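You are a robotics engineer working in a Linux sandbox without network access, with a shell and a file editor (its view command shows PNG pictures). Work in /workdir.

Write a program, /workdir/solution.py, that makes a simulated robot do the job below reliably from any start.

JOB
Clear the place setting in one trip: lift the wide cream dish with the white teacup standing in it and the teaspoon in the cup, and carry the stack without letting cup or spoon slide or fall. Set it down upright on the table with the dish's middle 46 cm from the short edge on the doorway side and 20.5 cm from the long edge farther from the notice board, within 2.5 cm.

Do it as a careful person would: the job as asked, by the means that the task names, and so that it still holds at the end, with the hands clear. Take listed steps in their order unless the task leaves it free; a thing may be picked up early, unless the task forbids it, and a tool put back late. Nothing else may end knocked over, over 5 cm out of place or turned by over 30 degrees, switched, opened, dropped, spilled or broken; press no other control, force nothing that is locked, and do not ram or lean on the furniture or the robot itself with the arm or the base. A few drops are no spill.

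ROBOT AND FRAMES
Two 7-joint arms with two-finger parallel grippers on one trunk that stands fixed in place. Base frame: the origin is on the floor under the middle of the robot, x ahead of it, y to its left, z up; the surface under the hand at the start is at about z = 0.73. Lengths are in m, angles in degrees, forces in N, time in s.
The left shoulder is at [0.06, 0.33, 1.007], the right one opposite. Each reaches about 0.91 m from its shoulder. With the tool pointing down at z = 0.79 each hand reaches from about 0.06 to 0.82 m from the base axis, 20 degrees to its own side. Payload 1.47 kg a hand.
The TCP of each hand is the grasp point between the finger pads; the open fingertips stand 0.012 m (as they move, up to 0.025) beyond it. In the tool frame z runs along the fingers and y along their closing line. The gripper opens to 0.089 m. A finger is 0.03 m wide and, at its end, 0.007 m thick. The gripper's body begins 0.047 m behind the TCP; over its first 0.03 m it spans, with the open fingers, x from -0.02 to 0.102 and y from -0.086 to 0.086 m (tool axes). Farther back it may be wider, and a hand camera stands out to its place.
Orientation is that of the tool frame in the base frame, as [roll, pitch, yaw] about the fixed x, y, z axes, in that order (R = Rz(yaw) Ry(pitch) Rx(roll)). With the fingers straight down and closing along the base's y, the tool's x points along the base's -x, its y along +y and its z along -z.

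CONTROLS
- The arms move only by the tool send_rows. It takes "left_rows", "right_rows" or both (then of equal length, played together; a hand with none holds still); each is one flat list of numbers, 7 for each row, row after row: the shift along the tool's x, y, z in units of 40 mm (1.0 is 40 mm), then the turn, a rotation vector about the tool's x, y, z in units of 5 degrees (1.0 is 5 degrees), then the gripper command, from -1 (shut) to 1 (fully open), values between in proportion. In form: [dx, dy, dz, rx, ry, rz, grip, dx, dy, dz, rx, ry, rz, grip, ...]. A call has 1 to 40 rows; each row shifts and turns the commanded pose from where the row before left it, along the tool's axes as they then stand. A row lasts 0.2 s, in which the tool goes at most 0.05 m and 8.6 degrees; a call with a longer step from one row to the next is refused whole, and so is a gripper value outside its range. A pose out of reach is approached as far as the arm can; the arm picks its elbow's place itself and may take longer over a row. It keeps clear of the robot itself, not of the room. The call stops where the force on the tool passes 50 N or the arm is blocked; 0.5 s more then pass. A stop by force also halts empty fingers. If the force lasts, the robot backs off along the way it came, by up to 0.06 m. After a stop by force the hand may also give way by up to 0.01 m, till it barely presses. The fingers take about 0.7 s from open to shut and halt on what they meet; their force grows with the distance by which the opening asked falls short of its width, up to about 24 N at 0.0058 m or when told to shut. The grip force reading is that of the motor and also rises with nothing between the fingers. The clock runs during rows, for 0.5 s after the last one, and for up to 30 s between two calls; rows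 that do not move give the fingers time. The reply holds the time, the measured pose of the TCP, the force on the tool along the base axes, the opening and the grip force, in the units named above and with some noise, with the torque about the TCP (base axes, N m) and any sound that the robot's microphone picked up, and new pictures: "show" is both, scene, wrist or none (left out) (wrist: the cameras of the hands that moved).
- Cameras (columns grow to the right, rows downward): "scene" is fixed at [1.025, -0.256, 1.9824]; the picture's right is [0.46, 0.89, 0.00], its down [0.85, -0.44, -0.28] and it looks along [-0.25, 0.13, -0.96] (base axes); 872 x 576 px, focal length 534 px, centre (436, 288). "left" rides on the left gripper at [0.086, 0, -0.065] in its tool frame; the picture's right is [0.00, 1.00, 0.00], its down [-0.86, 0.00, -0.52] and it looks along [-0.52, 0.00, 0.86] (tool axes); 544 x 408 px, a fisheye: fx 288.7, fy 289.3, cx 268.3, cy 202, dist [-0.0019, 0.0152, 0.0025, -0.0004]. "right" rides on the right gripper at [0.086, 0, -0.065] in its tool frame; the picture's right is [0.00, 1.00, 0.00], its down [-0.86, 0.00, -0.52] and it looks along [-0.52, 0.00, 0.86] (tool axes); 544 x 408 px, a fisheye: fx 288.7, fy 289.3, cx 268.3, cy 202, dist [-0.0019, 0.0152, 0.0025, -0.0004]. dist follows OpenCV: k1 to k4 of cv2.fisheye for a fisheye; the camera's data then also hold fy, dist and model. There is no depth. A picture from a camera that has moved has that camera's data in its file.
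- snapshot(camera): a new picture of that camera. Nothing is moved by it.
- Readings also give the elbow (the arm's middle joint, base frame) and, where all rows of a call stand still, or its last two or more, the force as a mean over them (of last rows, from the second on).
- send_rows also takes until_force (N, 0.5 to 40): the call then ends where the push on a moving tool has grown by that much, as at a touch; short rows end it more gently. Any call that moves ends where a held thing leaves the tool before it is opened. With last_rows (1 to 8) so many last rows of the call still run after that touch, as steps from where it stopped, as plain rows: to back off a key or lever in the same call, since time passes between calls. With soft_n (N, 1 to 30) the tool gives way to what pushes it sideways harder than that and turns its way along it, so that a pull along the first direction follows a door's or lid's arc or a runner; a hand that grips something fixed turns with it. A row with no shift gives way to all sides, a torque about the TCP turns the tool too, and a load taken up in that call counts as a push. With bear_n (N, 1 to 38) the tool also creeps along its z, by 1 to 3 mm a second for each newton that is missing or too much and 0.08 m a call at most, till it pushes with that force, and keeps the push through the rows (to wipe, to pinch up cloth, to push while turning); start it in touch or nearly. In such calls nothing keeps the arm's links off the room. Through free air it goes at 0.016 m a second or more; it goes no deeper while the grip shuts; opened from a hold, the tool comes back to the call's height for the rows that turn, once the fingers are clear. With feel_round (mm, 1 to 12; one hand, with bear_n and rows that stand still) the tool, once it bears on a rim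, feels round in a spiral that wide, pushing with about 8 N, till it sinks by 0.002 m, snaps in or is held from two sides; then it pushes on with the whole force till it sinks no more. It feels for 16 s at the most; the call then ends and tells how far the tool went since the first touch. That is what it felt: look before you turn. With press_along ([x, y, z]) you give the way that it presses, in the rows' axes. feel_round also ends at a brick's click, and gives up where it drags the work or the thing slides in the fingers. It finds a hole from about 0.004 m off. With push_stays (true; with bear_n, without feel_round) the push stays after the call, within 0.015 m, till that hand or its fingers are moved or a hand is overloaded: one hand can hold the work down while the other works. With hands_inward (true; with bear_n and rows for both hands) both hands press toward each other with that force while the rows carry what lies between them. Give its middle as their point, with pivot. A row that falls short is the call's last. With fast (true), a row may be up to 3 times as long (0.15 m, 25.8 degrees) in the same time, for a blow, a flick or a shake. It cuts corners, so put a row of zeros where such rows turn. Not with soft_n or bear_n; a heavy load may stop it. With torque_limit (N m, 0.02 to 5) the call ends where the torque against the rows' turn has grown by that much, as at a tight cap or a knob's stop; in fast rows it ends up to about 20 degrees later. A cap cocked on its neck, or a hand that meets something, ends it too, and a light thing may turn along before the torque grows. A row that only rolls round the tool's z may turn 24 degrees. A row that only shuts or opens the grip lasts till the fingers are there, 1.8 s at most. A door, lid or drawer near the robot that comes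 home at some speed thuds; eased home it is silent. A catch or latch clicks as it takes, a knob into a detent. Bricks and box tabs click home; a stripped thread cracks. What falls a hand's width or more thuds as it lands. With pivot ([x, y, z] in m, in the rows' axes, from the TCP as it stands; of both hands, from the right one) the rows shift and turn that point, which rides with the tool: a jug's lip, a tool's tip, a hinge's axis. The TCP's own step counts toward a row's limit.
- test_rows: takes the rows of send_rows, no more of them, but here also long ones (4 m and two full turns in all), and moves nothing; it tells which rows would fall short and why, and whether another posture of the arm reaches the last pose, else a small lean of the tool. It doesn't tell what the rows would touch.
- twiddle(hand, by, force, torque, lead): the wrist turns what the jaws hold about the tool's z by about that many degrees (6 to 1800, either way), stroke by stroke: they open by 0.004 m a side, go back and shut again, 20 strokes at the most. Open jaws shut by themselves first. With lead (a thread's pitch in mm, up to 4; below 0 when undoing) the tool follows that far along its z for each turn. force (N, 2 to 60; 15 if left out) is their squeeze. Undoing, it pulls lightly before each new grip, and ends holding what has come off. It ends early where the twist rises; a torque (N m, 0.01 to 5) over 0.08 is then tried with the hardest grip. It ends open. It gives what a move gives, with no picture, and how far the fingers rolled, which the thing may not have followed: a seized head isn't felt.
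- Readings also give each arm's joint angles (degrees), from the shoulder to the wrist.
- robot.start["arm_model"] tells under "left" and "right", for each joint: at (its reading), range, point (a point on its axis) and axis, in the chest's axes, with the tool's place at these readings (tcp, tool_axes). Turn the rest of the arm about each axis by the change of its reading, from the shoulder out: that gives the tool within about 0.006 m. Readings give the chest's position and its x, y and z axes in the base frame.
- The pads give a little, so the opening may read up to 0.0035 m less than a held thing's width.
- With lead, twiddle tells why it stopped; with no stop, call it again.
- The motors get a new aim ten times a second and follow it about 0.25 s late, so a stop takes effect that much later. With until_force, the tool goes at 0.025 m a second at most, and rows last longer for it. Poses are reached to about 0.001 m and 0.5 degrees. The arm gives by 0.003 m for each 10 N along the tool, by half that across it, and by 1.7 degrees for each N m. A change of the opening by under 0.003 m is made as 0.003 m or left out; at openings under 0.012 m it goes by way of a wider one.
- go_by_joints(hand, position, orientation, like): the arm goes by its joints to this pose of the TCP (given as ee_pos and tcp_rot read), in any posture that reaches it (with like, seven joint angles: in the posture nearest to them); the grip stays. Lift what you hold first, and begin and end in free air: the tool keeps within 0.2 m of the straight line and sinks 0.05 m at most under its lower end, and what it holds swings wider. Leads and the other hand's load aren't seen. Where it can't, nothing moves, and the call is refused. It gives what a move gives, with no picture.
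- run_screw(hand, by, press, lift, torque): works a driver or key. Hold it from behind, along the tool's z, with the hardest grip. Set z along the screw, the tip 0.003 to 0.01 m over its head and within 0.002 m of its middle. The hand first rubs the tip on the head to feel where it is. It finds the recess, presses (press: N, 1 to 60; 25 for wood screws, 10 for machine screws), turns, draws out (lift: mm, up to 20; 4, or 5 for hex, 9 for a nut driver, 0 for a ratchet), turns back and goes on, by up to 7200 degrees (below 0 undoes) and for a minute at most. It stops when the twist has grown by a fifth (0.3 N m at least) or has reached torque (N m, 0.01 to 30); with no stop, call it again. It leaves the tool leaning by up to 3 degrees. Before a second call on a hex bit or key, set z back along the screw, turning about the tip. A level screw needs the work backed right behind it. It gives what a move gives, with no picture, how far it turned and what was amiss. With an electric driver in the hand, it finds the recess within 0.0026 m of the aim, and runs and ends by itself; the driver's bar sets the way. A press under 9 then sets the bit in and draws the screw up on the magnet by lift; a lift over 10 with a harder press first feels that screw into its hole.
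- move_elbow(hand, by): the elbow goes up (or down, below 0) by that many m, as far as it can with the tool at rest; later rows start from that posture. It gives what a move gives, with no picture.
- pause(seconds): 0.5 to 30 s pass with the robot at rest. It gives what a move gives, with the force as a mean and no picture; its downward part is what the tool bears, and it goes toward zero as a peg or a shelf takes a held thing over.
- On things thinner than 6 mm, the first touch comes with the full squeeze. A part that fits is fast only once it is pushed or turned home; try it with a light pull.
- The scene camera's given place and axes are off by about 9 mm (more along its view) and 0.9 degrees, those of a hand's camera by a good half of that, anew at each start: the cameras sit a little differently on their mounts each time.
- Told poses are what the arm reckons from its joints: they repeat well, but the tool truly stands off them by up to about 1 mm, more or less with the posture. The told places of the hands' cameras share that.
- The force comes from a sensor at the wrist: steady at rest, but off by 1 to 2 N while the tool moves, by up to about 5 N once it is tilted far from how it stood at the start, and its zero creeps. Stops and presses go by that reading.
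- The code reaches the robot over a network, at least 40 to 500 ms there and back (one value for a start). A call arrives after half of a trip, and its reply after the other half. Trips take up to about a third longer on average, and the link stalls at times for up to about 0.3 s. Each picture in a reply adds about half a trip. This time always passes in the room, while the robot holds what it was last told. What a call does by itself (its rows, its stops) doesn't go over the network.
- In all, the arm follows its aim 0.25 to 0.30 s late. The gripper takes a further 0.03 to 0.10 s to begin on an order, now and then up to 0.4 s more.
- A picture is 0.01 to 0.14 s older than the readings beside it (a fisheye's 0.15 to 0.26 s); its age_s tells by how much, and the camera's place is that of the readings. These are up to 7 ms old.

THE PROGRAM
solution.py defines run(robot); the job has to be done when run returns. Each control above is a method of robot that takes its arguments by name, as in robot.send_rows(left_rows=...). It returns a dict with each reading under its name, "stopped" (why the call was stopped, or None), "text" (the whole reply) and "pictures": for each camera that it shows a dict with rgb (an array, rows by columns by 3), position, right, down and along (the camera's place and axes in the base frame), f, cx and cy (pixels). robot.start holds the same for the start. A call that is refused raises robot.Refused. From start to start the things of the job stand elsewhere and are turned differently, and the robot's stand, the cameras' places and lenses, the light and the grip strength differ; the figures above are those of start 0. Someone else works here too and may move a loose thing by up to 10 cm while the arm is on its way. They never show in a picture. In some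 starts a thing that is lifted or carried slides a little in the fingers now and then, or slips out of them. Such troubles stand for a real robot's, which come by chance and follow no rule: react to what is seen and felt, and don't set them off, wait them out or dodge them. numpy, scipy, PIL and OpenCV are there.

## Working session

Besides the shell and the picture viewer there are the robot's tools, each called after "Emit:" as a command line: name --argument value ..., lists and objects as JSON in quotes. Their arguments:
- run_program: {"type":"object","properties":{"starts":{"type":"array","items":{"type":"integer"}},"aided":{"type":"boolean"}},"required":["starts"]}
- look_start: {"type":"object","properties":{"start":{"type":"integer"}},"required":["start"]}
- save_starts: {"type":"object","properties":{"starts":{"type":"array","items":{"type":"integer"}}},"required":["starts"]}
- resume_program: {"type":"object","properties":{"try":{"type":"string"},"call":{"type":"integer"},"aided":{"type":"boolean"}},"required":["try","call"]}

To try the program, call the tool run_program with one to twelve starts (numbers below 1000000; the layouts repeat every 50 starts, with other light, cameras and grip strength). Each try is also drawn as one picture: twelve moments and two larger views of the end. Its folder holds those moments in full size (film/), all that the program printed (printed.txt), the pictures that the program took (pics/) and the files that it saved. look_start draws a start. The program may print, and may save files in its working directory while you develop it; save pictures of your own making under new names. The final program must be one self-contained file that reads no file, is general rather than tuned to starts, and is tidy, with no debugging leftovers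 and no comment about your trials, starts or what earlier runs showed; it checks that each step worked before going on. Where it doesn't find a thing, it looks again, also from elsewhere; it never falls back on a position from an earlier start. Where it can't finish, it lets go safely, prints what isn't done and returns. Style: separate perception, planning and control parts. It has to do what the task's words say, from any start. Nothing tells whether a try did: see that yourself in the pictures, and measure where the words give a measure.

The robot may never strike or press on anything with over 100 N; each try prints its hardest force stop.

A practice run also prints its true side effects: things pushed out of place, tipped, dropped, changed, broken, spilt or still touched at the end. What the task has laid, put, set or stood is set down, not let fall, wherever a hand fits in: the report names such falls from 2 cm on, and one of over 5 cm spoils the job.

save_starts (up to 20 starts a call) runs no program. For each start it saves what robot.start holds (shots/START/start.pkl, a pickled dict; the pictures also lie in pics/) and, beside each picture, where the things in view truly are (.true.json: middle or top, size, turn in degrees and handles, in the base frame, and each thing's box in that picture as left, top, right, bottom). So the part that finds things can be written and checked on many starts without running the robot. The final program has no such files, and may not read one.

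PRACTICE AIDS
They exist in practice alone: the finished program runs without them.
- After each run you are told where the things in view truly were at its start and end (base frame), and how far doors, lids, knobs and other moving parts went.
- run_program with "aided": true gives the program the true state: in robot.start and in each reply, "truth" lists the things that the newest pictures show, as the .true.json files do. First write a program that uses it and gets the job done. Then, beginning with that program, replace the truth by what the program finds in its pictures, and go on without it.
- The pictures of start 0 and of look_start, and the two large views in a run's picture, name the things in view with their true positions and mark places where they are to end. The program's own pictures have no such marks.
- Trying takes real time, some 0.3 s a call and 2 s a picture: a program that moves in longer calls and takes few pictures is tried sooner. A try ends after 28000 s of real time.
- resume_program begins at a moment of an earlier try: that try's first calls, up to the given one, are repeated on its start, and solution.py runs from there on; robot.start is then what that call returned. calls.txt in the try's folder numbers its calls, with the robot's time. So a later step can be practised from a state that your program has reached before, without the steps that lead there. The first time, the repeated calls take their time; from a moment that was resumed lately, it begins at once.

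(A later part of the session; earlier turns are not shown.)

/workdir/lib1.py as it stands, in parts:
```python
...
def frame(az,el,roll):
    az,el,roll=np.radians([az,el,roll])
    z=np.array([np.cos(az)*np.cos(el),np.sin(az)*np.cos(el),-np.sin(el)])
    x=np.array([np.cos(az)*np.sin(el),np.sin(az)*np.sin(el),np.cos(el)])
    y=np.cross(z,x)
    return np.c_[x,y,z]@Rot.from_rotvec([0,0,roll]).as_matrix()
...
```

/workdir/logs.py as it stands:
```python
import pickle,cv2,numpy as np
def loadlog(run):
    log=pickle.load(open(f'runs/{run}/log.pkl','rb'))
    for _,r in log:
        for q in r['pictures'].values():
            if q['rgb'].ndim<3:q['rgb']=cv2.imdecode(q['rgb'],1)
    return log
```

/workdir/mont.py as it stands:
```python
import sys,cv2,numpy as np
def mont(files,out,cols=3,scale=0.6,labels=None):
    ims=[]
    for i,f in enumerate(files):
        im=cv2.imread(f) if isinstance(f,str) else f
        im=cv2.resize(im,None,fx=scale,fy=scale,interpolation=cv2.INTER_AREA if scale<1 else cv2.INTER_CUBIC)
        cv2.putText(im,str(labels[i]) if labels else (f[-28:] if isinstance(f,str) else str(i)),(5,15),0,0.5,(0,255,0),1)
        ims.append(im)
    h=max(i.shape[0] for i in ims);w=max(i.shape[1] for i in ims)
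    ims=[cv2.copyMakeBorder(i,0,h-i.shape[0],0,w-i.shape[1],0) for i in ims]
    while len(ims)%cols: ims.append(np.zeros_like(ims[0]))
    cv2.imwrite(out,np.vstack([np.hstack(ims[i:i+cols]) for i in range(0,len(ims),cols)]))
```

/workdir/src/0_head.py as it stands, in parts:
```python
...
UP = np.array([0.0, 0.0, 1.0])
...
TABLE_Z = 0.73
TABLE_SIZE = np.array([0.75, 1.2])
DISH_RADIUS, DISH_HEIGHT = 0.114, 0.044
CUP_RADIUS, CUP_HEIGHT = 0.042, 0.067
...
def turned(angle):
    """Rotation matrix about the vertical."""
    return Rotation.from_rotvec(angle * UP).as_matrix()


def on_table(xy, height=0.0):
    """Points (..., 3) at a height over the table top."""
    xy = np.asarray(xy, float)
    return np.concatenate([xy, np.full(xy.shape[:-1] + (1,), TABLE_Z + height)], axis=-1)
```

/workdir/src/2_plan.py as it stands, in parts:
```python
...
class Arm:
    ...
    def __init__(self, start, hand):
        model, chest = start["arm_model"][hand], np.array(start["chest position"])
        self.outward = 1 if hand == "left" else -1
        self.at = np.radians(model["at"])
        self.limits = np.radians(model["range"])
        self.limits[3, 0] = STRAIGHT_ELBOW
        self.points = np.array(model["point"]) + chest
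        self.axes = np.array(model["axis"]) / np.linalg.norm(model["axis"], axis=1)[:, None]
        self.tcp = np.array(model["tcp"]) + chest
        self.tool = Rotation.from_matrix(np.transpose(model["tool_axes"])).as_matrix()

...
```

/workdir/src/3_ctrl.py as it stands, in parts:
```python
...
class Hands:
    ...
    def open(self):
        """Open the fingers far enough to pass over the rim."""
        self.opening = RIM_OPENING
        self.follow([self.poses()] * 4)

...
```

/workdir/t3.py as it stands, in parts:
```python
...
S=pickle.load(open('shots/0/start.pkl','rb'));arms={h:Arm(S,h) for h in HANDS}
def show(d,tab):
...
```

View /workdir/v/a.png

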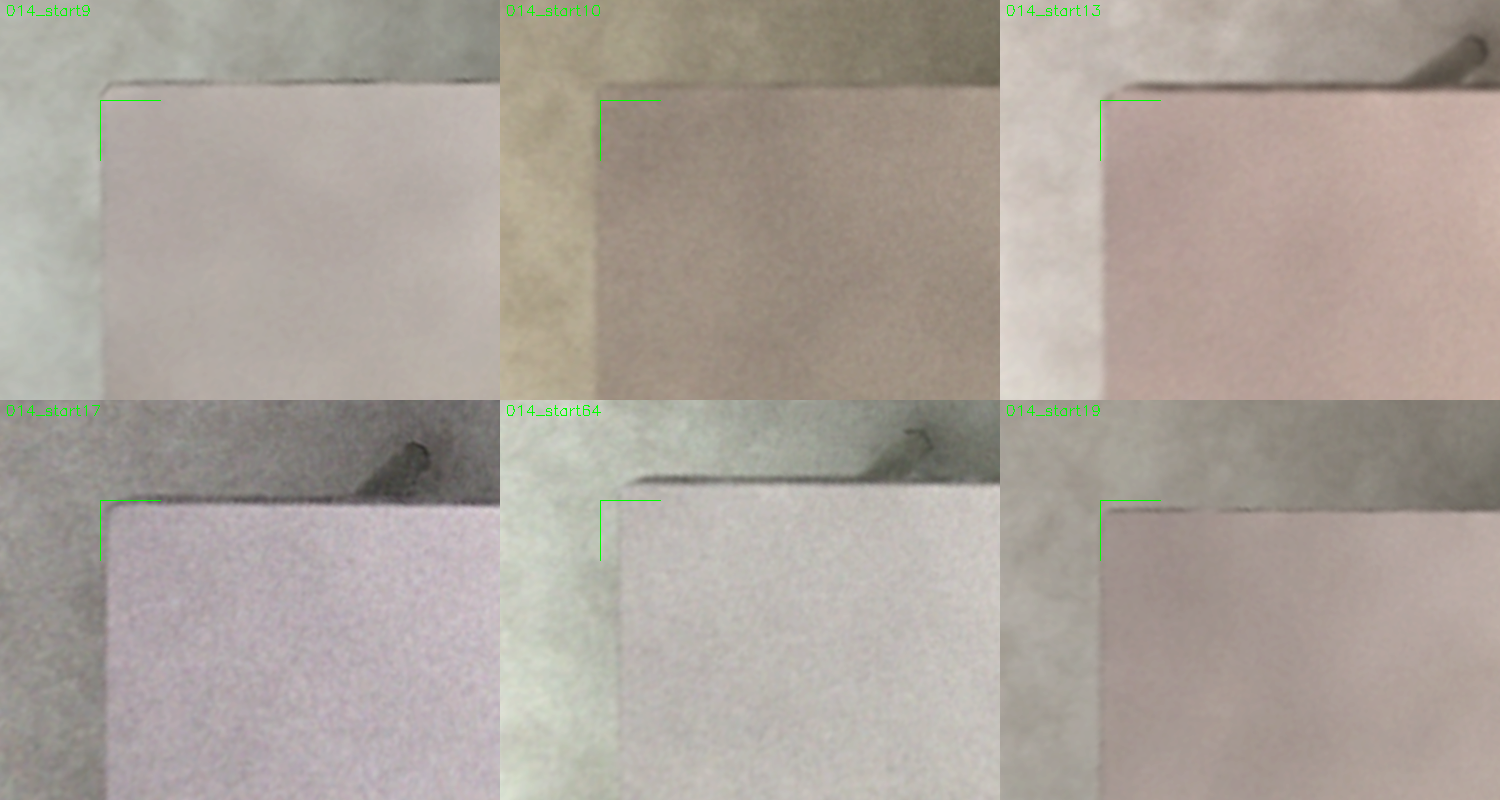

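```bash
cd /workdir && cat > src/1_perc.py <<'E'


# ======================================================================================
# Perception
# ======================================================================================

# How far each camera may sit from its told place: shift along, and turn about, its own axes.
MOUNT_PLAY = {"scene": np.array([0.007, 0.007, 0.012, 0.011, 0.011, 0.011]),
              "left": np.array([0.004, 0.004, 0.006, 0.006, 0.006, 0.006]),
              "right": np.array([0.004, 0.004, 0.006, 0.006, 0.006, 0.006])}
# From log RGB to brightness, yellowness and redness.  Exposure and colour cast only shift these.
SHADES = np.array([[1 / 3, 1 / 3, 1 / 3], [1, 1, -2], [2, -2, 0]], np.float32)
CREAM = np.array([0.6, 0.8, 0.0], np.float32)   # how the dish differs from what lies around it
WORK_AREA = np.array([[0.1, -0.9], [1.3, 0.9]])
LEAST_EDGE = 0.012                # change of shade per pixel


def circle(count):
    """Unit vectors (count, 2) evenly round a circle."""
    angles = np.linspace(0, 2 * np.pi, count, endpoint=False)
    return np.column_stack([np.cos(angles), np.sin(angles)])


def grid(area, step):
    """Places (along x, along y, 2) that cover an area given by two corners."""
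    return np.stack(np.meshgrid(*(np.arange(low, high, step) for low, high in np.transpose(area)),
                                indexing="ij"), axis=-1)


class View:
    """One picture, with the geometry of its camera."""

    def __init__(self, camera, picture, mounts):
        self.camera, self.mounts = camera, mounts
        self.position = np.array(picture["position"])
        self.axes = np.array([picture["right"], picture["down"], picture["along"]])
        self.focal = np.array([picture["f"], picture.get("fy", picture["f"])])
        self.centre = np.array([picture["cx"], picture["cy"]])
        self.fisheye = picture["dist"] if picture.get("model") == "fisheye" else None
        rgb = cv2.GaussianBlur(picture["rgb"].astype(np.float32), (0, 0), 1.0)
        self.shades = np.log(rgb + 12) @ SHADES.T
        self.clear = self.unhidden(rgb).astype(np.float32)
        self.slopes = [cv2.Sobel(self.shades, -1, dx, 1 - dx, scale=1 / 8) for dx in (1, 0)]

    def unhidden(self, rgb):
        """Which pixels show the room, and not the black fingers or the hand below them."""
        hidden = np.zeros(rgb.shape[:2], bool)
        if self.camera != "scene":
            value = rgb.max(axis=2)
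            hidden = value < 0.36 * np.percentile(value, 70)
            hidden[:len(hidden) // 2] = False
            hidden = np.maximum.accumulate(hidden, axis=0) | (value < 8)
        return cv2.dilate(hidden.astype(np.uint8), np.ones((9, 9))) == 0

    def pose(self, mount=None):
        """The camera's place and axes, corrected for the way that it sits on its mount."""
        mount = self.mounts[self.camera] if mount is None else mount
        return self.position + mount[:3] @ self.axes, cv2.Rodrigues(mount[3:])[0] @ self.axes

    def directions(self, points):
        """Points in the camera's frame."""
        position, axes = self.pose()
        return (points - position) @ axes.T

    def project(self, points):
        """The pixels (..., 2) at which points are seen."""
        local = self.directions(points)
        if self.fisheye is None:
            scale = 1 / np.maximum(local[..., 2], 1e-6)
        else:
            aside = np.hypot(local[..., 0], local[..., 1]) + 1e-9
            angle = np.arctan2(aside, local[..., 2])
            scale = angle * np.polyval([*self.fisheye[::-1], 1], np.minimum(angle, 1.4) ** 2) / aside
        return (self.centre + self.focal * local[..., :2] * scale[..., None]).astype(np.float32)

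    def sample(self, image, pixels):
        """An image's values at a sheet of pixels (rows, columns, 2); zero outside the picture."""
        return cv2.remap(image, pixels, None, cv2.INTER_LINEAR)

    def sees(self, pixels):
        return self.sample(self.clear, pixels) > 0.99

    def steps_across(self, points, outward):
        """How the shades fall off outward at a sheet of points, and a pixel's length there."""
        pixels = self.project(points)
        along = self.project(points + 0.002 * np.cross(UP, outward)) - pixels
        across = self.project(points + 0.002 * outward) - pixels
        normal = along[..., ::-1] * [1, -1] / (np.linalg.norm(along, axis=-1, keepdims=True) + 1e-9)
        reach = (normal * across).sum(-1, keepdims=True)
        normal = -np.sign(reach) * normal * self.sees(pixels)[..., None]
        steps = sum(self.sample(slope, pixels) * normal[..., [i]] for i, slope in enumerate(self.slopes))
        return steps, 0.002 / (np.abs(reach[..., 0]) + 1e-9)


@dataclass(frozen=True)
class Table:
    corner: np.ndarray     # the near right one
    yaw: float
    size: np.ndarray

    @classmethod
    def of(cls, numbers):
        return cls(numbers[:2], numbers[2], numbers[3:])

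    def numbers(self):
        return np.array([*self.corner, self.yaw, *self.size])

    def place(self, from_long_edge, from_short_edge):
        return self.corner + turned(self.yaw)[:2, :2] @ [from_long_edge, from_short_edge]

    def insets(self, xy):
        """How far places lie inside each of the four edges (..., 4)."""
        local = (xy - self.corner) @ turned(self.yaw)[:2, :2]
        return np.concatenate([local, self.size - local], axis=-1)

    def outline(self):
        """Points along the edges (4, n, 3), and the outward direction at each."""
        axes = turned(self.yaw)[:, :2].T
        share, ends = np.linspace(0.02, 0.98, 60), np.zeros(60)
        local = np.array([[ends, share], [share, ends], [ends + 1, share], [share, ends + 1]])
        points = on_table(self.corner) + (local.transpose(0, 2, 1) * self.size) @ axes
        return points, np.broadcast_to(np.concatenate([-axes, axes])[:, None], points.shape)


@dataclass(frozen=True)
class Trace:
    """Rays, in a camera's frame, to points on an outline."""
    view: View
    rays: np.ndarray
    blur: np.ndarray       # how far off each point may be
    share: float           # of the outline that was found

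    def hits(self, height, mounts):
        """Where the rays meet a level plane, and how far they run sideways for each metre down."""
        position, axes = self.view.pose(mounts[self.view.camera])
        rays = self.rays @ axes
        lean = rays[:, :2] / -rays[:, 2:]
        return position[:2] + lean * (position[2] - TABLE_Z - height), lean


def trace_outline(view, points, outward, reach, cream):
    """Look within reach of an expected outline for the sharpest edge; cream inside, if asked."""
    offsets = np.linspace(-reach, reach, 41)
    strip = points[:, None] + offsets[:, None] * outward[:, None]
    steps, pixel = view.steps_across(strip, outward[:, None])
    steps = cv2.blur(steps, (1, 3))
    strength = steps @ CREAM / 2 if cream else np.linalg.norm(steps, axis=-1)
    rows, best = np.arange(len(points)), strength.argmax(1)
    found = (strength[rows, best] > LEAST_EDGE) & (best > 0) & (best < len(offsets) - 1)
    rows, best = rows[found], best[found]
    return Trace(view, view.directions(strip[rows, best]), np.hypot(pixel[rows, best], 0.001), found.mean())


def trace_rim(view, middle, lift, reach):
    outward = np.pad(circle(72), ((0, 0), (0, 1)))
    return trace_outline(view, on_table(middle, RIM_HEIGHT + lift) + DISH_RADIUS * outward, outward, reach, True)


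def rim_misses(trace, middle, lift, mounts):
    """How far the rays pass outside the rounded lip of a dish at this place."""
    places, lean = trace.hits(RIM_HEIGHT + lift, mounts)
    radius = np.linalg.norm(places - middle, axis=1)
    slant = np.hypot(1, (lean * (places - middle)).sum(1) / radius)
    return (radius - DISH_RADIUS + LIP_RADIUS - LIP_RADIUS * slant) / trace.blur


def edge_misses(trace, side, table, mounts):
    return table.insets(trace.hits(0.0, mounts)[0])[:, side] / trace.blur


def tempered(misses, limit):
    """Misses for a least-squares fit: wild ones count for little, neighbours not in full."""
    return 0.4 * misses / np.hypot(1, misses / limit)


def search_table(views):
    """The rectangle of the table's size whose sides lie best on edges, and how well they do."""
    step, best = 0.006, (0.0, None)
    cells = np.round(TABLE_SIZE / step).astype(int)
    for yaw in np.radians(range(-9, 10, 3)):
        places = grid(WORK_AREA, step) @ turned(yaw)[:2, :2].T
        edges = [0, 0]
        for view in views:
            pixels = view.project(on_table(places))
            shades, seen = view.sample(view.shades, pixels), cv2.erode(view.sees(pixels) * np.float32(1), None)
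            for axis in (0, 1):
                step_size = cv2.blur(np.gradient(shades, axis=axis), (5, 1) if axis == 0 else (1, 5))
                edge = np.minimum(np.linalg.norm(step_size, axis=-1) / 0.04, 1) ** 2 * seen
                edges[axis] = edges[axis] + cv2.dilate(edge, np.ones((5, 5)))
        long = cv2.boxFilter(edges[0], -1, (cells[1], 1), anchor=(0, 0))
        short = cv2.boxFilter(edges[1], -1, (1, cells[0]), anchor=(0, 0))
        score = ((long[:-cells[0]] + long[cells[0]:])[:, :-cells[1]]
                 + (short[:, :-cells[1]] + short[:, cells[1]:])[:-cells[0]]) / (4 * len(views))
        score = cv2.blur(score, (3, 3))
        at = np.unravel_index(score.argmax(), score.shape)
        best = max(best, (score[at], Table(places[at], yaw, TABLE_SIZE)), key=lambda pair: pair[0])
    return best


def search_dish(views, table):
    """The place on the table with the best cream ring of the dish's size, and how good it is."""
    step = 0.005
    places = grid(WORK_AREA, step)
    radius = np.linalg.norm(grid([[-0.14, -0.14], [0.1425, 0.1425]], step), axis=-1)
    bands = [(np.abs(radius - DISH_RADIUS - offset) < 0.011).astype(np.float32) for offset in (-0.014, 0.014)]
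    total = 0
    for view in views:
        pixels = view.project(on_table(places, RIM_HEIGHT))
        seen = view.sees(pixels).astype(np.float32)
        cream = view.sample(view.shades, pixels) @ CREAM * seen
        shares = [cv2.filter2D(seen, -1, band / band.sum()) for band in bands]
        inner, outer = (cv2.filter2D(cream, -1, band / band.sum()) / np.maximum(share, 0.01)
                        for band, share in zip(bands, shares))
        total = total + np.clip(inner - outer, 0, 0.8) * np.minimum(*shares) ** 2
    total = total * (table.insets(places).min(-1) > 0.02)
    at = np.unravel_index(total.argmax(), total.shape)
    return total[at], places[at]
E
sed -i 's/^DISH_RADIUS, DISH_HEIGHT = 0.114, 0.044/DISH_RADIUS, RIM_HEIGHT, LIP_RADIUS = 0.114, 0.042, 0.002/' src/0_head.py
cat > build.sh <<'E'
cat src/0_head.py src/1_perc.py src/2_plan.py src/3_ctrl.py > lib.py
E
sh build.sh
cat > p1.py <<'E'
from lib import *
from logs import loadlog
import glob,time,pickle,json,sys
def truth(r,name):
    return [t for t in r['truth'] if name in t['name']]
for run in sorted(glob.glob('runs/01[34]_*')):
    log=loadlog(run[5:]);mounts={c:np.zeros(6) for c in MOUNT_PLAY}
    tab=np.array(truth(log[1][1],'table')[0]['top'][:2]);d=np.array(truth(log[1][1],'bowl')[0]['centre'][:2])
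    out=run
    for k in (0,1):
        t0=time.time()
        V=[View(c,p,mounts) for c,p in log[k][1]['pictures'].items()]
        s,T=search_table(V);t1=time.time()
        s2,D=search_dish(V,T)
        out+=' | %.2f %s %.0f dish %.2f %s t %.1f %.1f'%(s,((T.place(*TABLE_SIZE/2)-tab)*1e3).round(),np.degrees(T.yaw),s2,((D-d)*1e3).round(),t1-t0,time.time()-t1)
    print(out)
E
python p1.py
```

```text
runs/013_start1 | 0.59 [ 8. -2.] 0 dish 1.16 [9. 0.] t 0.3 0.1 | 0.62 [ 8. -2.] 0 dish 0.95 [9. 0.] t 0.2 0.1
runs/013_start2 | 0.55 [0. 8.] 0 dish 1.35 [ 1. -5.] t 0.2 0.1 | 0.59 [6. 8.] 0 dish 1.17 [ 1. -5.] t 0.2 0.1
runs/013_start3 | 0.56 [8. 6.] 0 dish 0.95 [ 9. 10.] t 0.2 0.1 | 0.58 [8. 6.] 0 dish 0.96 [9. 5.] t 0.2 0.1
runs/013_start4 | 0.61 [10. -6.] 0 dish 1.04 [4. 0.] t 0.2 0.1 | 0.62 [10. -6.] 0 dish 0.95 [4. 5.] t 0.2 0.1
runs/013_start5 | 0.67 [-2. 10.] 0 dish 0.94 [-1.  5.] t 0.2 0.1 | 0.72 [ 4. 10.] 0 dish 0.86 [-1. 10.] t 0.2 0.1
runs/013_start6 | 0.63 [2. 2.] 0 dish 0.88 [-4.  5.] t 0.2 0.1 | 0.68 [-10.   8.] 0 dish 0.89 [-4.  5.] t 0.2 0.1
runs/013_start7 | 0.55 [  6. -12.] 0 dish 1.07 [ 5. -5.] t 0.2 0.1 | 0.66 [ 12. -12.] 0 dish 1.06 [ 5. -5.] t 0.2 0.1
runs/013_start8 | 0.65 [ -8. -12.] 0 dish 1.44 [-8.  0.] t 0.2 0.1 | 0.69 [-8. -6.] 0 dish 1.07 [-3. -5.] t 0.2 0.1
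runs/014_start10 | 0.57 [ 0. -6.] 0 dish 1.23 [0. 3.] t 0.2 0.1 | 0.62 [ 0. -6.] 0 dish 1.08 [0. 3.] t 0.2 0.1
runs/014_start11 | 0.56 [ 0. 12.] 0 dish 1.23 [-2. -5.] t 0.2 0.1 | 0.60 [0. 0.] 0 dish 1.09 [-2. -5.] t 0.2 0.1
runs/014_start12 | 0.56 [4. 6.] 0 dish 1.31 [1. 0.] t 0.2 0.1 | 0.59 [4. 6.] 0 dish 0.95 [1. 0.] t 0.2 0.1
runs/014_start13 | 0.66 [ 2. -6.] 0 dish 1.58 [ 2. -5.] t 0.2 0.1 | 0.66 [ 2. -6.] 0 dish 1.31 [ 2. -5.] t 0.2 0.1
runs/014_start15 | 0.64 [-2.  2.] 0 dish 1.25 [-3. -5.] t 0.2 0.1 | 0.68 [4. 2.] 0 dish 1.06 [-3. -5.] t 0.2 0.1
runs/014_start16 | 0.60 [ -6. -18.] 0 dish 1.33 [ -1. -20.] t 0.2 0.1 | 0.61 [  0. -18.] 0 dish 0.87 [ -1. -20.] t 0.2 0.1
runs/014_start17 | 0.62 [ 2. -2.] 0 dish 0.94 [ 5. -2.] t 0.2 0.1 | 0.65 [ 2. -2.] 0 dish 0.90 [ 5. -2.] t 0.2 0.1
runs/014_start18 | 0.53 [-14.  -4.] 0 dish 1.28 [-5.  0.] t 0.2 0.1 | 0.54 [-14.  -4.] 0 dish 0.89 [-10.  -5.] t 0.2 0.1
runs/014_start19 | 0.67 [18. -6.] 0 dish 1.44 [ 10. -11.] t 0.2 0.1 | 0.73 [ 12. -12.] 0 dish 1.03 [10. -6.] t 0.2 0.1
runs/014_start50 | 0.73 [6. 0.] 0 dish 1.16 [3. 0.] t 0.2 0.1 | 0.73 [12.  0.] 0 dish 0.99 [8. 0.] t 0.2 0.1
runs/014_start64 | 0.65 [-16.   4.] 0 dish 0.91 [-10.   6.] t 0.2 0.1 | 0.74 [-16.   4.] 0 dish 0.75 [-10.   6.] t 0.2 0.1
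runs/014_start9 | 0.66 [4. 8.] 0 dish 1.25 [-1.  5.] t 0.2 0.1 | 0.66 [4. 8.] 0 dish 0.91 [-1.  5.] t 0.2 0.1
```

```bash
cd /workdir && cat >> src/1_perc.py <<'E'


class Sight:
    """Fits the table, the dish and the cameras' mounts together to what the pictures show."""

    def __init__(self):
        self.mounts = {camera: np.zeros(6) for camera in MOUNT_PLAY}
        self.table = None
        self.looks = []    # (views, where the dish stood in them)

    def views(self, pictures):
        return [View(camera, picture, self.mounts) for camera, picture in pictures.items()]

    def refine(self, reaches):
        play = np.concatenate(list(MOUNT_PLAY.values()))

        def unpack(numbers):
            mounts, table, dishes = np.split(numbers, [len(play), len(play) + 5])
            return dict(zip(MOUNT_PLAY, mounts.reshape(-1, 6))), Table.of(table), dishes.reshape(-1, 2)

        def misses(numbers):
            mounts, table, dishes = unpack(numbers)
            outlines = ([edge_misses(trace, side, table, mounts) for side, trace in edges]
                        + [rim_misses(trace, dishes[look], 0.0, mounts) for look, trace in rims])
            return np.concatenate([tempered(np.concatenate(outlines), reach / 0.004),
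                                   numbers[:len(play)] / play, (table.size - TABLE_SIZE) / SIZE_PLAY])

        for reach in reaches:
            edges = [(side, trace_outline(view, points, outward, reach, False))
                     for side, (points, outward) in enumerate(zip(*self.table.outline()))
                     for views, _ in self.looks for view in views]
            edges = [(side, trace) for side, trace in edges if trace.share > 0.1]
            rims = [(look, trace_rim(view, dish, 0.0, reach))
                    for look, (views, dish) in enumerate(self.looks) for view in views]
            guess = np.concatenate([*self.mounts.values(), self.table.numbers(), *(dish for _, dish in self.looks)])
            fit = least_squares(misses, guess, x_scale=0.005, max_nfev=5)
            mounts, self.table, dishes = unpack(fit.x)
            self.mounts.update(mounts)
            self.looks = [(views, dish) for (views, _), dish in zip(self.looks, dishes)]
        self.debug = edges, rims
SIZE_PLAY=0.01
E
sh build.sh
cat > p2.py <<'E'
import os;os.environ['OMP_NUM_THREADS']='1';os.environ['OPENBLAS_NUM_THREADS']='1'
import lib
from lib import *
from logs import loadlog
import glob,time,pickle,json,sys
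from multiprocessing import Pool
cv2.setNumThreads(1)
def truth(r,name):
    return [t for t in r['truth'] if name in t['name']]
def one(run):
    log=loadlog(run[5:]);S=Sight()
    tab=np.array(truth(log[1][1],'table')[0]['top'][:2]);d=np.array(truth(log[1][1],'bowl')[0]['centre'][:2])
    out=run[5:].ljust(12);E=[]
    V=[S.views(r['pictures']) for _,r in log[:5]]
    s,S.table=search_table(V[0]+V[1]);s2,D=search_dish(V[1],S.table)
    for ks,reaches in(((0,1),(0.035,0.015,0.006)),((2,),(0.015,0.006)),((3,4),(0.008,0.005))):
        t0=time.time()
        for k in ks:S.looks.append((V[k],D))
        S.refine(reaches);D=S.looks[-1][1]
        e=np.r_[S.table.place(0.205,0.46)-tab-[-0.17,-0.14],D-d,S.table.size-TABLE_SIZE]*1e3;E.append(e)
        out+=' | g%s d%s sz%s %.1fs'%(e[:2].round().astype(int),e[2:4].round(1),e[4:].round().astype(int),time.time()-t0)
    return out,E
if __name__=='__main__':
    R=Pool(2).map(one,sorted(glob.glob('runs/01[34]_*')))
    for o,_ in R:print(o)
    E=np.array([e for _,e in R]);print(E.mean(0).round(1));print(E.std(0).round(1))
E
python p2.py
```

```text
013_start1   | g[1 1] d[-0.5 -5.6] sz[ -7 -13] 0.5s | g[2 2] d[-0.2 -0.8] sz[ -6 -11] 0.5s | g[2 7] d[-0.8 -0.6] sz[ -8 -14] 0.8s
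013_start2   | g[ 0 -1] d[-2.1 -8.7] sz[ -8 -14] 0.6s | g[4 4] d[ 1.2 -0.1] sz[ -7 -14] 0.5s | g[3 7] d[ 1.1 -0.3] sz[ -8 -16] 0.8s
013_start3   | g[0 0] d[-3.1 -3.9] sz[ -8 -11] 0.5s | g[1 2] d[-0.7 -1.6] sz[ -8 -11] 0.5s | g[0 3] d[-1.8 -2. ] sz[ -8 -11] 0.8s
013_start4   | g[3 4] d[ 0.  -4.1] sz[ -8 -15] 0.5s | g[4 7] d[-1.7 -3.2] sz[-10 -17] 0.6s | g[3 6] d[-1.8 -2.9] sz[ -8 -15] 1.0s
013_start5   | g[4 3] d[-0.2 -2.7] sz[ -8 -14] 0.7s | g[3 3] d[ 0.7 -2.2] sz[ -8 -13] 0.5s | g[3 6] d[ 0.  -2.8] sz[ -8 -15] 0.8s
013_start6   | g[1 6] d[-1.9  0.7] sz[ -7 -13] 0.5s | g[0 8] d[-0.2 -1.1] sz[ -8 -13] 0.6s | g[0 7] d[-1.2 -1.3] sz[ -8 -13] 0.9s
013_start7   | g[4 2] d[ 1.9 -2.7] sz[ -6 -11] 0.5s | g[3 1] d[ 1.  -2.5] sz[ -6 -11] 0.5s | g[3 4] d[-0.4 -2.9] sz[ -8 -13] 1.0s
013_start8   | g[2 5] d[-0.6 -3.2] sz[ -8 -15] 0.5s | g[1 4] d[-1.9 -0.6] sz[ -7 -14] 0.6s | g[0 7] d[-2.1 -0.9] sz[ -8 -15] 1.0s
014_start10  | g[-3  3] d[-5.  -1.7] sz[ -9 -12] 0.5s | g[1 1] d[-1.2 -3.8] sz[ -9 -12] 0.5s | g[1 2] d[-1.6 -4.3] sz[-10 -14] 1.1s
014_start11  | g[-1  8] d[-4.1 -1.3] sz[-12 -17] 0.5s | g[-2  5] d[-3.7 -1. ] sz[-10 -13] 0.5s | g[-2  7] d[-4.6 -1.5] sz[-12 -17] 0.9s
014_start12  | g[-3  6] d[-5.  -2.9] sz[ -9 -15] 0.5s | g[2 3] d[ 0.2 -1.8] sz[ -7 -12] 0.5s | g[2 7] d[-0.4 -1.6] sz[ -9 -15] 0.8s
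014_start13  | g[-1  4] d[-1.7 -3.8] sz[ -9 -15] 0.5s | g[1 3] d[-0.5 -2.7] sz[ -9 -14] 0.5s | g[1 5] d[-0.3 -3.2] sz[-10 -15] 0.8s
014_start15  | g[0 7] d[-1.5 -1.8] sz[-10 -14] 0.5s | g[3 6] d[ 1.7 -0.3] sz[-10 -14] 0.5s | g[3 8] d[ 1.3 -0.6] sz[-10 -15] 0.9s
014_start16  | g[-2  4] d[-3.6 -5.3] sz[-10 -16] 0.8s | g[1 5] d[-1.5 -0.6] sz[ -9 -14] 0.5s | g[1 8] d[-1.5 -1. ] sz[-10 -16] 0.8s
014_start17  | g[1 5] d[-1.6 -3.8] sz[-10 -16] 0.5s | g[1 1] d[ 0.  -2.5] sz[ -7 -10] 0.5s | g[1 3] d[-0.3 -3.1] sz[ -8 -12] 0.8s
014_start18  | g[0 7] d[-1.4 -2.5] sz[-11 -16] 0.6s | g[1 2] d[-0.2 -1.2] sz[ -7 -10] 0.6s | g[0 3] d[-0.8 -1.9] sz[ -7 -11] 0.9s
014_start19  | g[3 0] d[ 0.7 -7.2] sz[ -8 -13] 0.7s | g[2 0] d[ 0.  -3.1] sz[ -6 -11] 0.7s | g[2 1] d[-0.1 -3.4] sz[ -7 -12] 1.4s
014_start50  | g[2 0] d[-0.3 -7.5] sz[ -9 -14] 0.5s | g[1 0] d[-1.  -4.1] sz[ -9 -14] 0.5s | g[1 0] d[-1.1 -4.4] sz[ -9 -13] 0.8s
014_start64  | g[-5  3] d[-6.8 -4.7] sz[ -7 -14] 0.5s | g[0 0] d[-0.2 -3. ] sz[ -5 -11] 0.5s | g[0 3] d[-0.3 -3.1] sz[ -6 -12] 0.9s
014_start9   | g[-3  6] d[-5.4 -1.7] sz[ -8 -14] 0.6s | g[0 5] d[-1.6 -1.1] sz[ -8 -13] 0.5s | g[-1  6] d[-2.2 -1.8] sz[ -8 -14] 0.9s
[[  0.1   3.7  -2.1  -3.7  -8.7 -14. ]
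 [  1.4   3.1  -0.5  -1.9  -7.8 -12.6]
 [  1.2   5.   -0.9  -2.2  -8.5 -13.8]]
[[2.4 2.6 2.2 2.2 1.4 1.6]
 [1.5 2.3 1.2 1.2 1.3 1.7]
 [1.5 2.3 1.2 1.2 1.3 1.7]]
```

```bash
cd /workdir && sed -i 's/^TABLE_SIZE = .*/TABLE_SIZE = np.array([0.74, 1.185])/' src/0_head.py && sh build.sh && cat > p3.py <<'E'
from p2 import *
import matplotlib;matplotlib.use('Agg');import matplotlib.pyplot as plt
def one(run):
    log=loadlog(run[5:]);S=Sight()
    d=np.array(truth(log[1][1],'bowl')[0]['centre'][:2])
    V=[S.views(r['pictures']) for _,r in log[:5]]
    s,S.table=search_table(V[0]+V[1]);s2,D=search_dish(V[1],S.table)
    for ks,reaches in(((0,1),(0.035,0.015,0.006)),((2,3,4),(0.015,0.006,0.005))):
        for k in ks:S.looks.append((V[k],D))
        S.refine(reaches);D=S.looks[-1][1]
    out=[]
    for look,t in S.debug[1]:
        p,_=t.hits(RIM_HEIGHT,S.mounts);q=p-d
        out.append((look,t.view.camera,np.degrees(np.arctan2(q[:,1],q[:,0])),rim_misses(t,d,0,S.mounts)*t.blur*1e3,t.share))
    return out,np.array(list(S.mounts.values()))
if __name__=='__main__':
    R=Pool(2).map(one,sorted(glob.glob('runs/01[34]_*')))
    f,ax=plt.subplots(5,3,figsize=(16,11))
    for o,_ in R:
        for look,c,a,m,sh in o:
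            A=ax[look,list(MOUNT_PLAY).index(c)];A.plot(a,m,'.',ms=2);A.set_ylim(-8,8);A.grid(True);A.set_title(f'{look} {c}',fontsize=8)
    plt.tight_layout();plt.savefig('v/a.png',dpi=90)
    M=np.array([m for _,m in R]);print((M.mean(0)*1e3).round(1));print((M.std(0)*1e3).round(1))
E
python p3.py
```

```text
Traceback (most recent call last):
  File "/workdir/p3.py", line 2, in <module>
    import matplotlib;matplotlib.use('Agg');import matplotlib.pyplot as plt
    ^^^^^^^^^^^^^^^^^
ModuleNotFoundError: No module named 'matplotlib'
```

View /workdir/v/a.png

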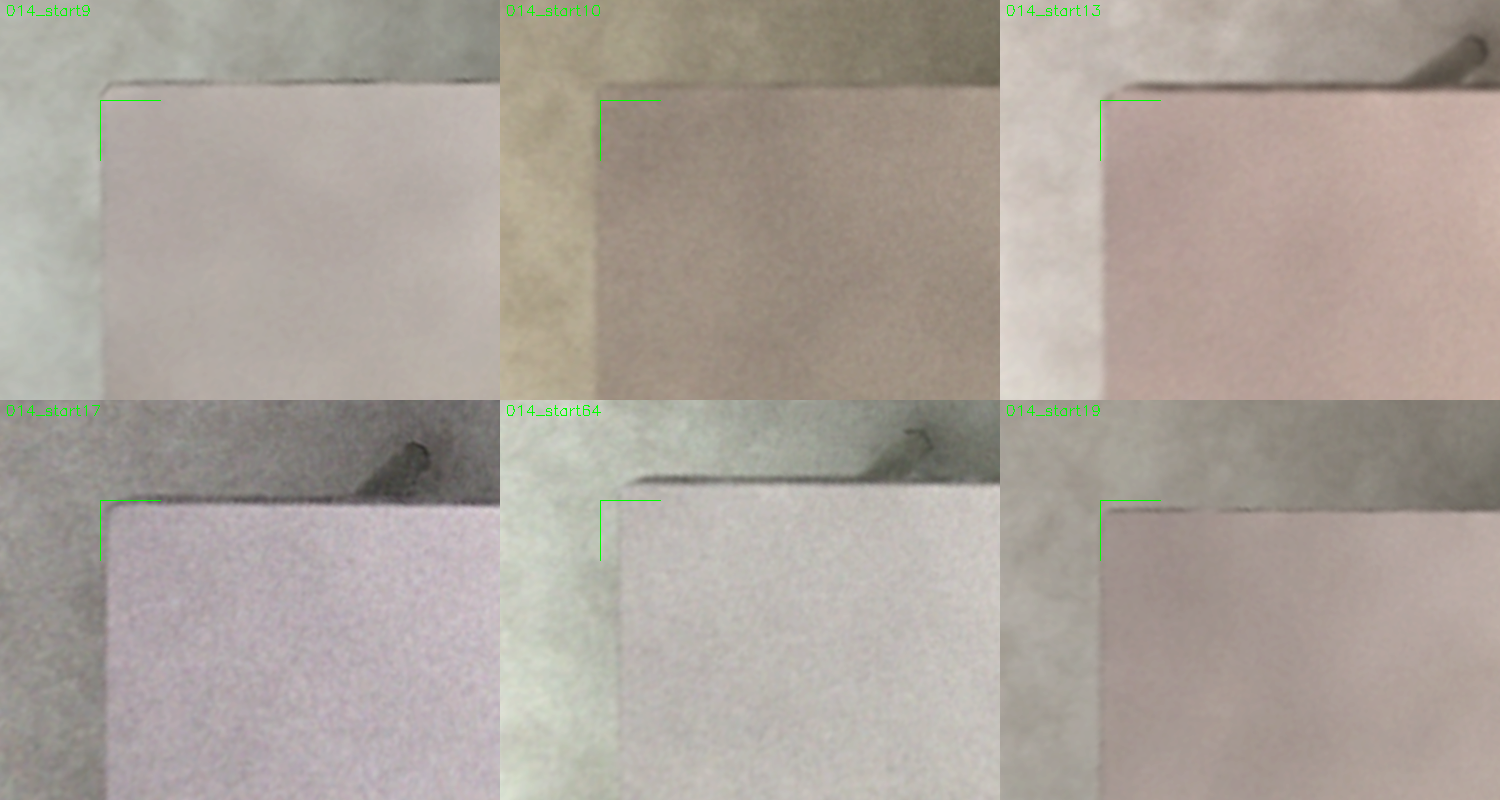

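```bash
cd /workdir && python - <<'E'
s=open('p3.py').read()
s=s.replace("import matplotlib;matplotlib.use('Agg');import matplotlib.pyplot as plt\n","")
a=s.index("    f,ax=");b=s.index("    M=np.array")
s=s[:a]+'''    for L in range(5):
        for C in MOUNT_PLAY:
            a=np.concatenate([x[2] for o,_ in R for x in o if x[:2]==(L,C)]);m=np.concatenate([x[3] for o,_ in R for x in o if x[:2]==(L,C)])
            sh=[x[4] for o,_ in R for x in o if x[:2]==(L,C)]
            print(L,C.ljust(6),' '.join('%5.1f'%np.median(m[k]) if (k:=np.abs((a-t+180)%360-180)<15).sum()>5 else '    -' for t in range(0,360,30)),' share min %.2f med %.2f'%(min(sh),np.median(sh)))
'''+s[b:]
open('p3.py','w').write(s)
E
python p3.py
```

```text
0 scene   -0.2  -1.8  -2.2  -1.6  -0.7   0.7   2.1   2.8   2.9   2.7   2.2   1.3  share min 0.93 med 1.00
0 left     1.3  -0.5  -1.2  -1.5  -1.3  -0.3   0.7   1.8   2.6   3.4   3.5   3.1  share min 0.89 med 1.00
0 right    2.4   1.2  -0.4   0.1   0.5   0.6   1.2   2.2   3.7   4.1   3.3   3.1  share min 0.12 med 0.68
1 scene   -0.2  -1.7  -2.1  -1.5  -0.8   0.7   2.1   2.9   2.9   2.6   2.3   1.4  share min 1.00 med 1.00
1 left     1.5  -0.2  -1.1  -1.1  -0.8   0.0   1.3   2.4   3.0   3.7   3.9   3.2  share min 0.71 med 1.00
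1 right    2.7   1.7   1.1   0.8   1.7   0.8   1.7   2.1   4.1   4.2   2.6   1.7  share min 0.00 med 0.36
2 scene   -0.1  -1.6  -2.0  -1.5  -0.7   0.7   2.1   2.9   3.0   2.8   2.2   1.4  share min 0.89 med 1.00
2 left    -0.3  -1.6  -2.1  -1.7  -1.0   0.1   1.7   2.6   2.6   2.9   2.7   1.4  share min 0.61 med 1.00
2 right    0.8   0.4  -0.1   0.5   0.7   0.5   0.7   1.2   1.7   1.8   1.8   1.5  share min 0.74 med 1.00
3 scene   -0.2  -1.6  -2.0  -1.5  -0.6   0.7   2.1   2.9   3.0   2.7   2.3   1.4  share min 0.94 med 1.00
3 left    -0.7  -2.0  -2.3  -1.8  -0.9  -0.2   0.7   1.2   0.9   1.5   1.5   0.9  share min 0.53 med 0.91
3 right   -0.5  -1.8  -1.8  -1.5  -1.2   0.0   0.6   1.4   2.1   2.0   1.5   1.0  share min 0.72 med 0.93
4 scene   -0.1  -1.7  -1.9  -1.4  -0.5   0.8   2.0   3.0   3.0   2.9   2.4   1.4  share min 0.96 med 1.00
4 left    -1.0  -2.3  -2.8  -2.5  -1.8  -1.4  -0.1  -3.2  -2.0  -3.1  -2.0  -0.7  share min 0.50 med 0.60
4 right   -5.5  -5.4  -6.2  -6.4  -3.9  -1.3   0.4   1.2   2.4   1.8   1.3  -0.3  share min 0.58 med 0.69
[[ 2.8  2.2 16.3 -4.9 -0.7 -4.1]
 [-0.4 -1.6  5.1  4.6  1.3 -1.4]
 [-1.8  0.4  1.5  1.2 -3.6 -1.2]]
[[5.1 4.5 9.5 7.4 7.  8.1]
 [2.9 2.1 7.7 5.3 4.8 5.4]
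 [3.2 3.  5.5 4.6 4.6 4.3]]
```

```bash
cd /workdir && cat > p4.py <<'E'
from p2 import *
def one(a):
    run,R,H,LIP,sz=a
    lib.DISH_RADIUS,lib.RIM_HEIGHT,lib.LIP_RADIUS=R,H,LIP;lib.TABLE_SIZE=np.array(sz)
    log=loadlog(run[5:]);S=Sight()
    tab=np.array(truth(log[1][1],'table')[0]['top'][:2]);d=np.array(truth(log[1][1],'bowl')[0]['centre'][:2])
    V=[S.views(r['pictures']) for _,r in log[:4]]
    s,S.table=search_table(V[0]+V[1]);s2,D=search_dish(V[1],S.table)
    for ks,reaches in(((0,1),(0.035,0.015,0.006)),((2,),(0.015,0.006))):
        for k in ks:S.looks.append((V[k],D))
        S.refine(reaches);D=S.looks[-1][1]
    m=np.concatenate([rim_misses(t,S.looks[l][1],0,S.mounts) for l,t in S.debug[1]])
    return np.r_[S.table.corner-tab,S.table.size,D-d,[m[2] for m in S.mounts.values()],np.mean(np.minimum(m**2,2))/10]*1e3
if __name__=='__main__':
    np.set_printoptions(suppress=True,linewidth=200)
    runs=sorted(glob.glob('runs/01[34]_*'))
    for R,H,LIP in[(0.114,0.042,0.002),(0.115,0.042,0.002),(0.116,0.042,0.002),(0.115,0.044,0.002),(0.116,0.044,0.002),(0.115,0.046,0.002)]:
        E=np.array(Pool(2).map(one,[(r,R,H,LIP,(0.75,1.2)) for r in runs]))
        print(R,H,LIP,E.mean(0).round(1),E.std(0).round(1))
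E
python p4.py
```

```text
0.114 0.042 0.002 [-374.7 -596.4  742.2 1187.4   -0.5   -1.9   13.1    5.3    1.4   38.4] [ 1.7  2.2  1.3  1.7  1.2  1.2 10.1  7.5  5.6 10.1]
0.115 0.042 0.002 [-375.  -598.   745.  1191.6   -0.4   -1.7    8.2    3.     0.    19.5] [ 1.6  2.   1.3  1.6  1.2  1.  10.3  7.6  5.8  5.3]
0.116 0.042 0.002 [-375.2 -599.7  747.8 1195.9   -0.2   -1.5    3.     0.7   -1.4   13.7] [ 1.5  1.7  1.3  1.7  1.1  1.  10.4  7.6  5.8  2.8]
0.115 0.044 0.002 [-374.7 -597.2  745.5 1192.7   -0.2   -1.     7.1    1.8   -0.4   12.1] [ 1.4  1.6  1.2  1.5  1.2  0.9 10.   7.6  5.8  3.5]
0.116 0.044 0.002 [-375.  -598.7  748.2 1196.7   -0.    -0.7    2.2   -0.5   -1.8    8.8] [ 1.3  1.4  1.2  1.5  1.1  0.9 10.1  7.7  5.8  1.5]
0.115 0.046 0.002 [-374.5 -596.7  746.2 1194.1   -0.1   -0.4    5.6    0.6   -1.    10.6] [1.4 1.4 1.1 1.4 1.2 1.  9.8 7.7 5.7 3.4]
```

```bash
cd /workdir && sed -i 's/^TABLE_SIZE = .*/TABLE_SIZE = np.array([0.75, 1.2])/; s/^DISH_RADIUS, RIM_HEIGHT, LIP_RADIUS = .*/DISH_RADIUS, RIM_HEIGHT, LIP_RADIUS = 0.1163, 0.045, 0.002/' src/0_head.py && sed -i 's/^SIZE_PLAY=0.01/SIZE_PLAY=0.003/' src/1_perc.py && sh build.sh && python p2.py | tail -6 && cat > p5.py <<'E'
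from p2 import *
from mont import mont
def sight(run,n=2):
    log=loadlog(run[5:]);S=Sight()
    V=[S.views(r['pictures']) for _,r in log[:n]]
    s,S.table=search_table(V[0]+V[1]);s2,D=search_dish(V[1],S.table)
    for v in V:S.looks.append((v,D))
    S.refine((0.035,0.015,0.006))
    return log,S,V
if __name__=='__main__':
    ims=[]
    for run in ['runs/014_start9','runs/014_start17']:
        log,S,V=sight(run)
        P=grid([S.table.corner-0.02,S.table.corner+S.table.size+0.02],0.003)
        for v in [V[1][0]]+V[0][1:]+V[1][1:]:
            px=v.project(on_table(P));sh=v.sample(v.shades,px)[...,0];seen=v.sees(px)
            im=np.clip((sh-np.median(sh[seen]))*200+128,0,255).astype(np.uint8);im=cv2.cvtColor(im,cv2.COLOR_GRAY2BGR);im[~seen]=im[~seen]//2+np.uint8([0,0,100])
            ims.append(im)
        ims.append(np.zeros_like(im))
    mont(ims,'v/a.png',3,1.2,list(range(12)))
E
python p5.py
```

```text
[[-0.7 -0.7 -0.5 -0.4  0.2  0.2]
 [ 0.1  1.   0.1 -0.3 -0.4 -1.1]
 [ 0.1  0.8  0.2  0.  -0.3 -1.1]]
[[2.  2.1 2.1 1.9 0.6 0.9]
 [1.  1.3 1.  0.9 0.9 1.2]
 [1.  1.3 0.9 0.9 1.  1.2]]
```

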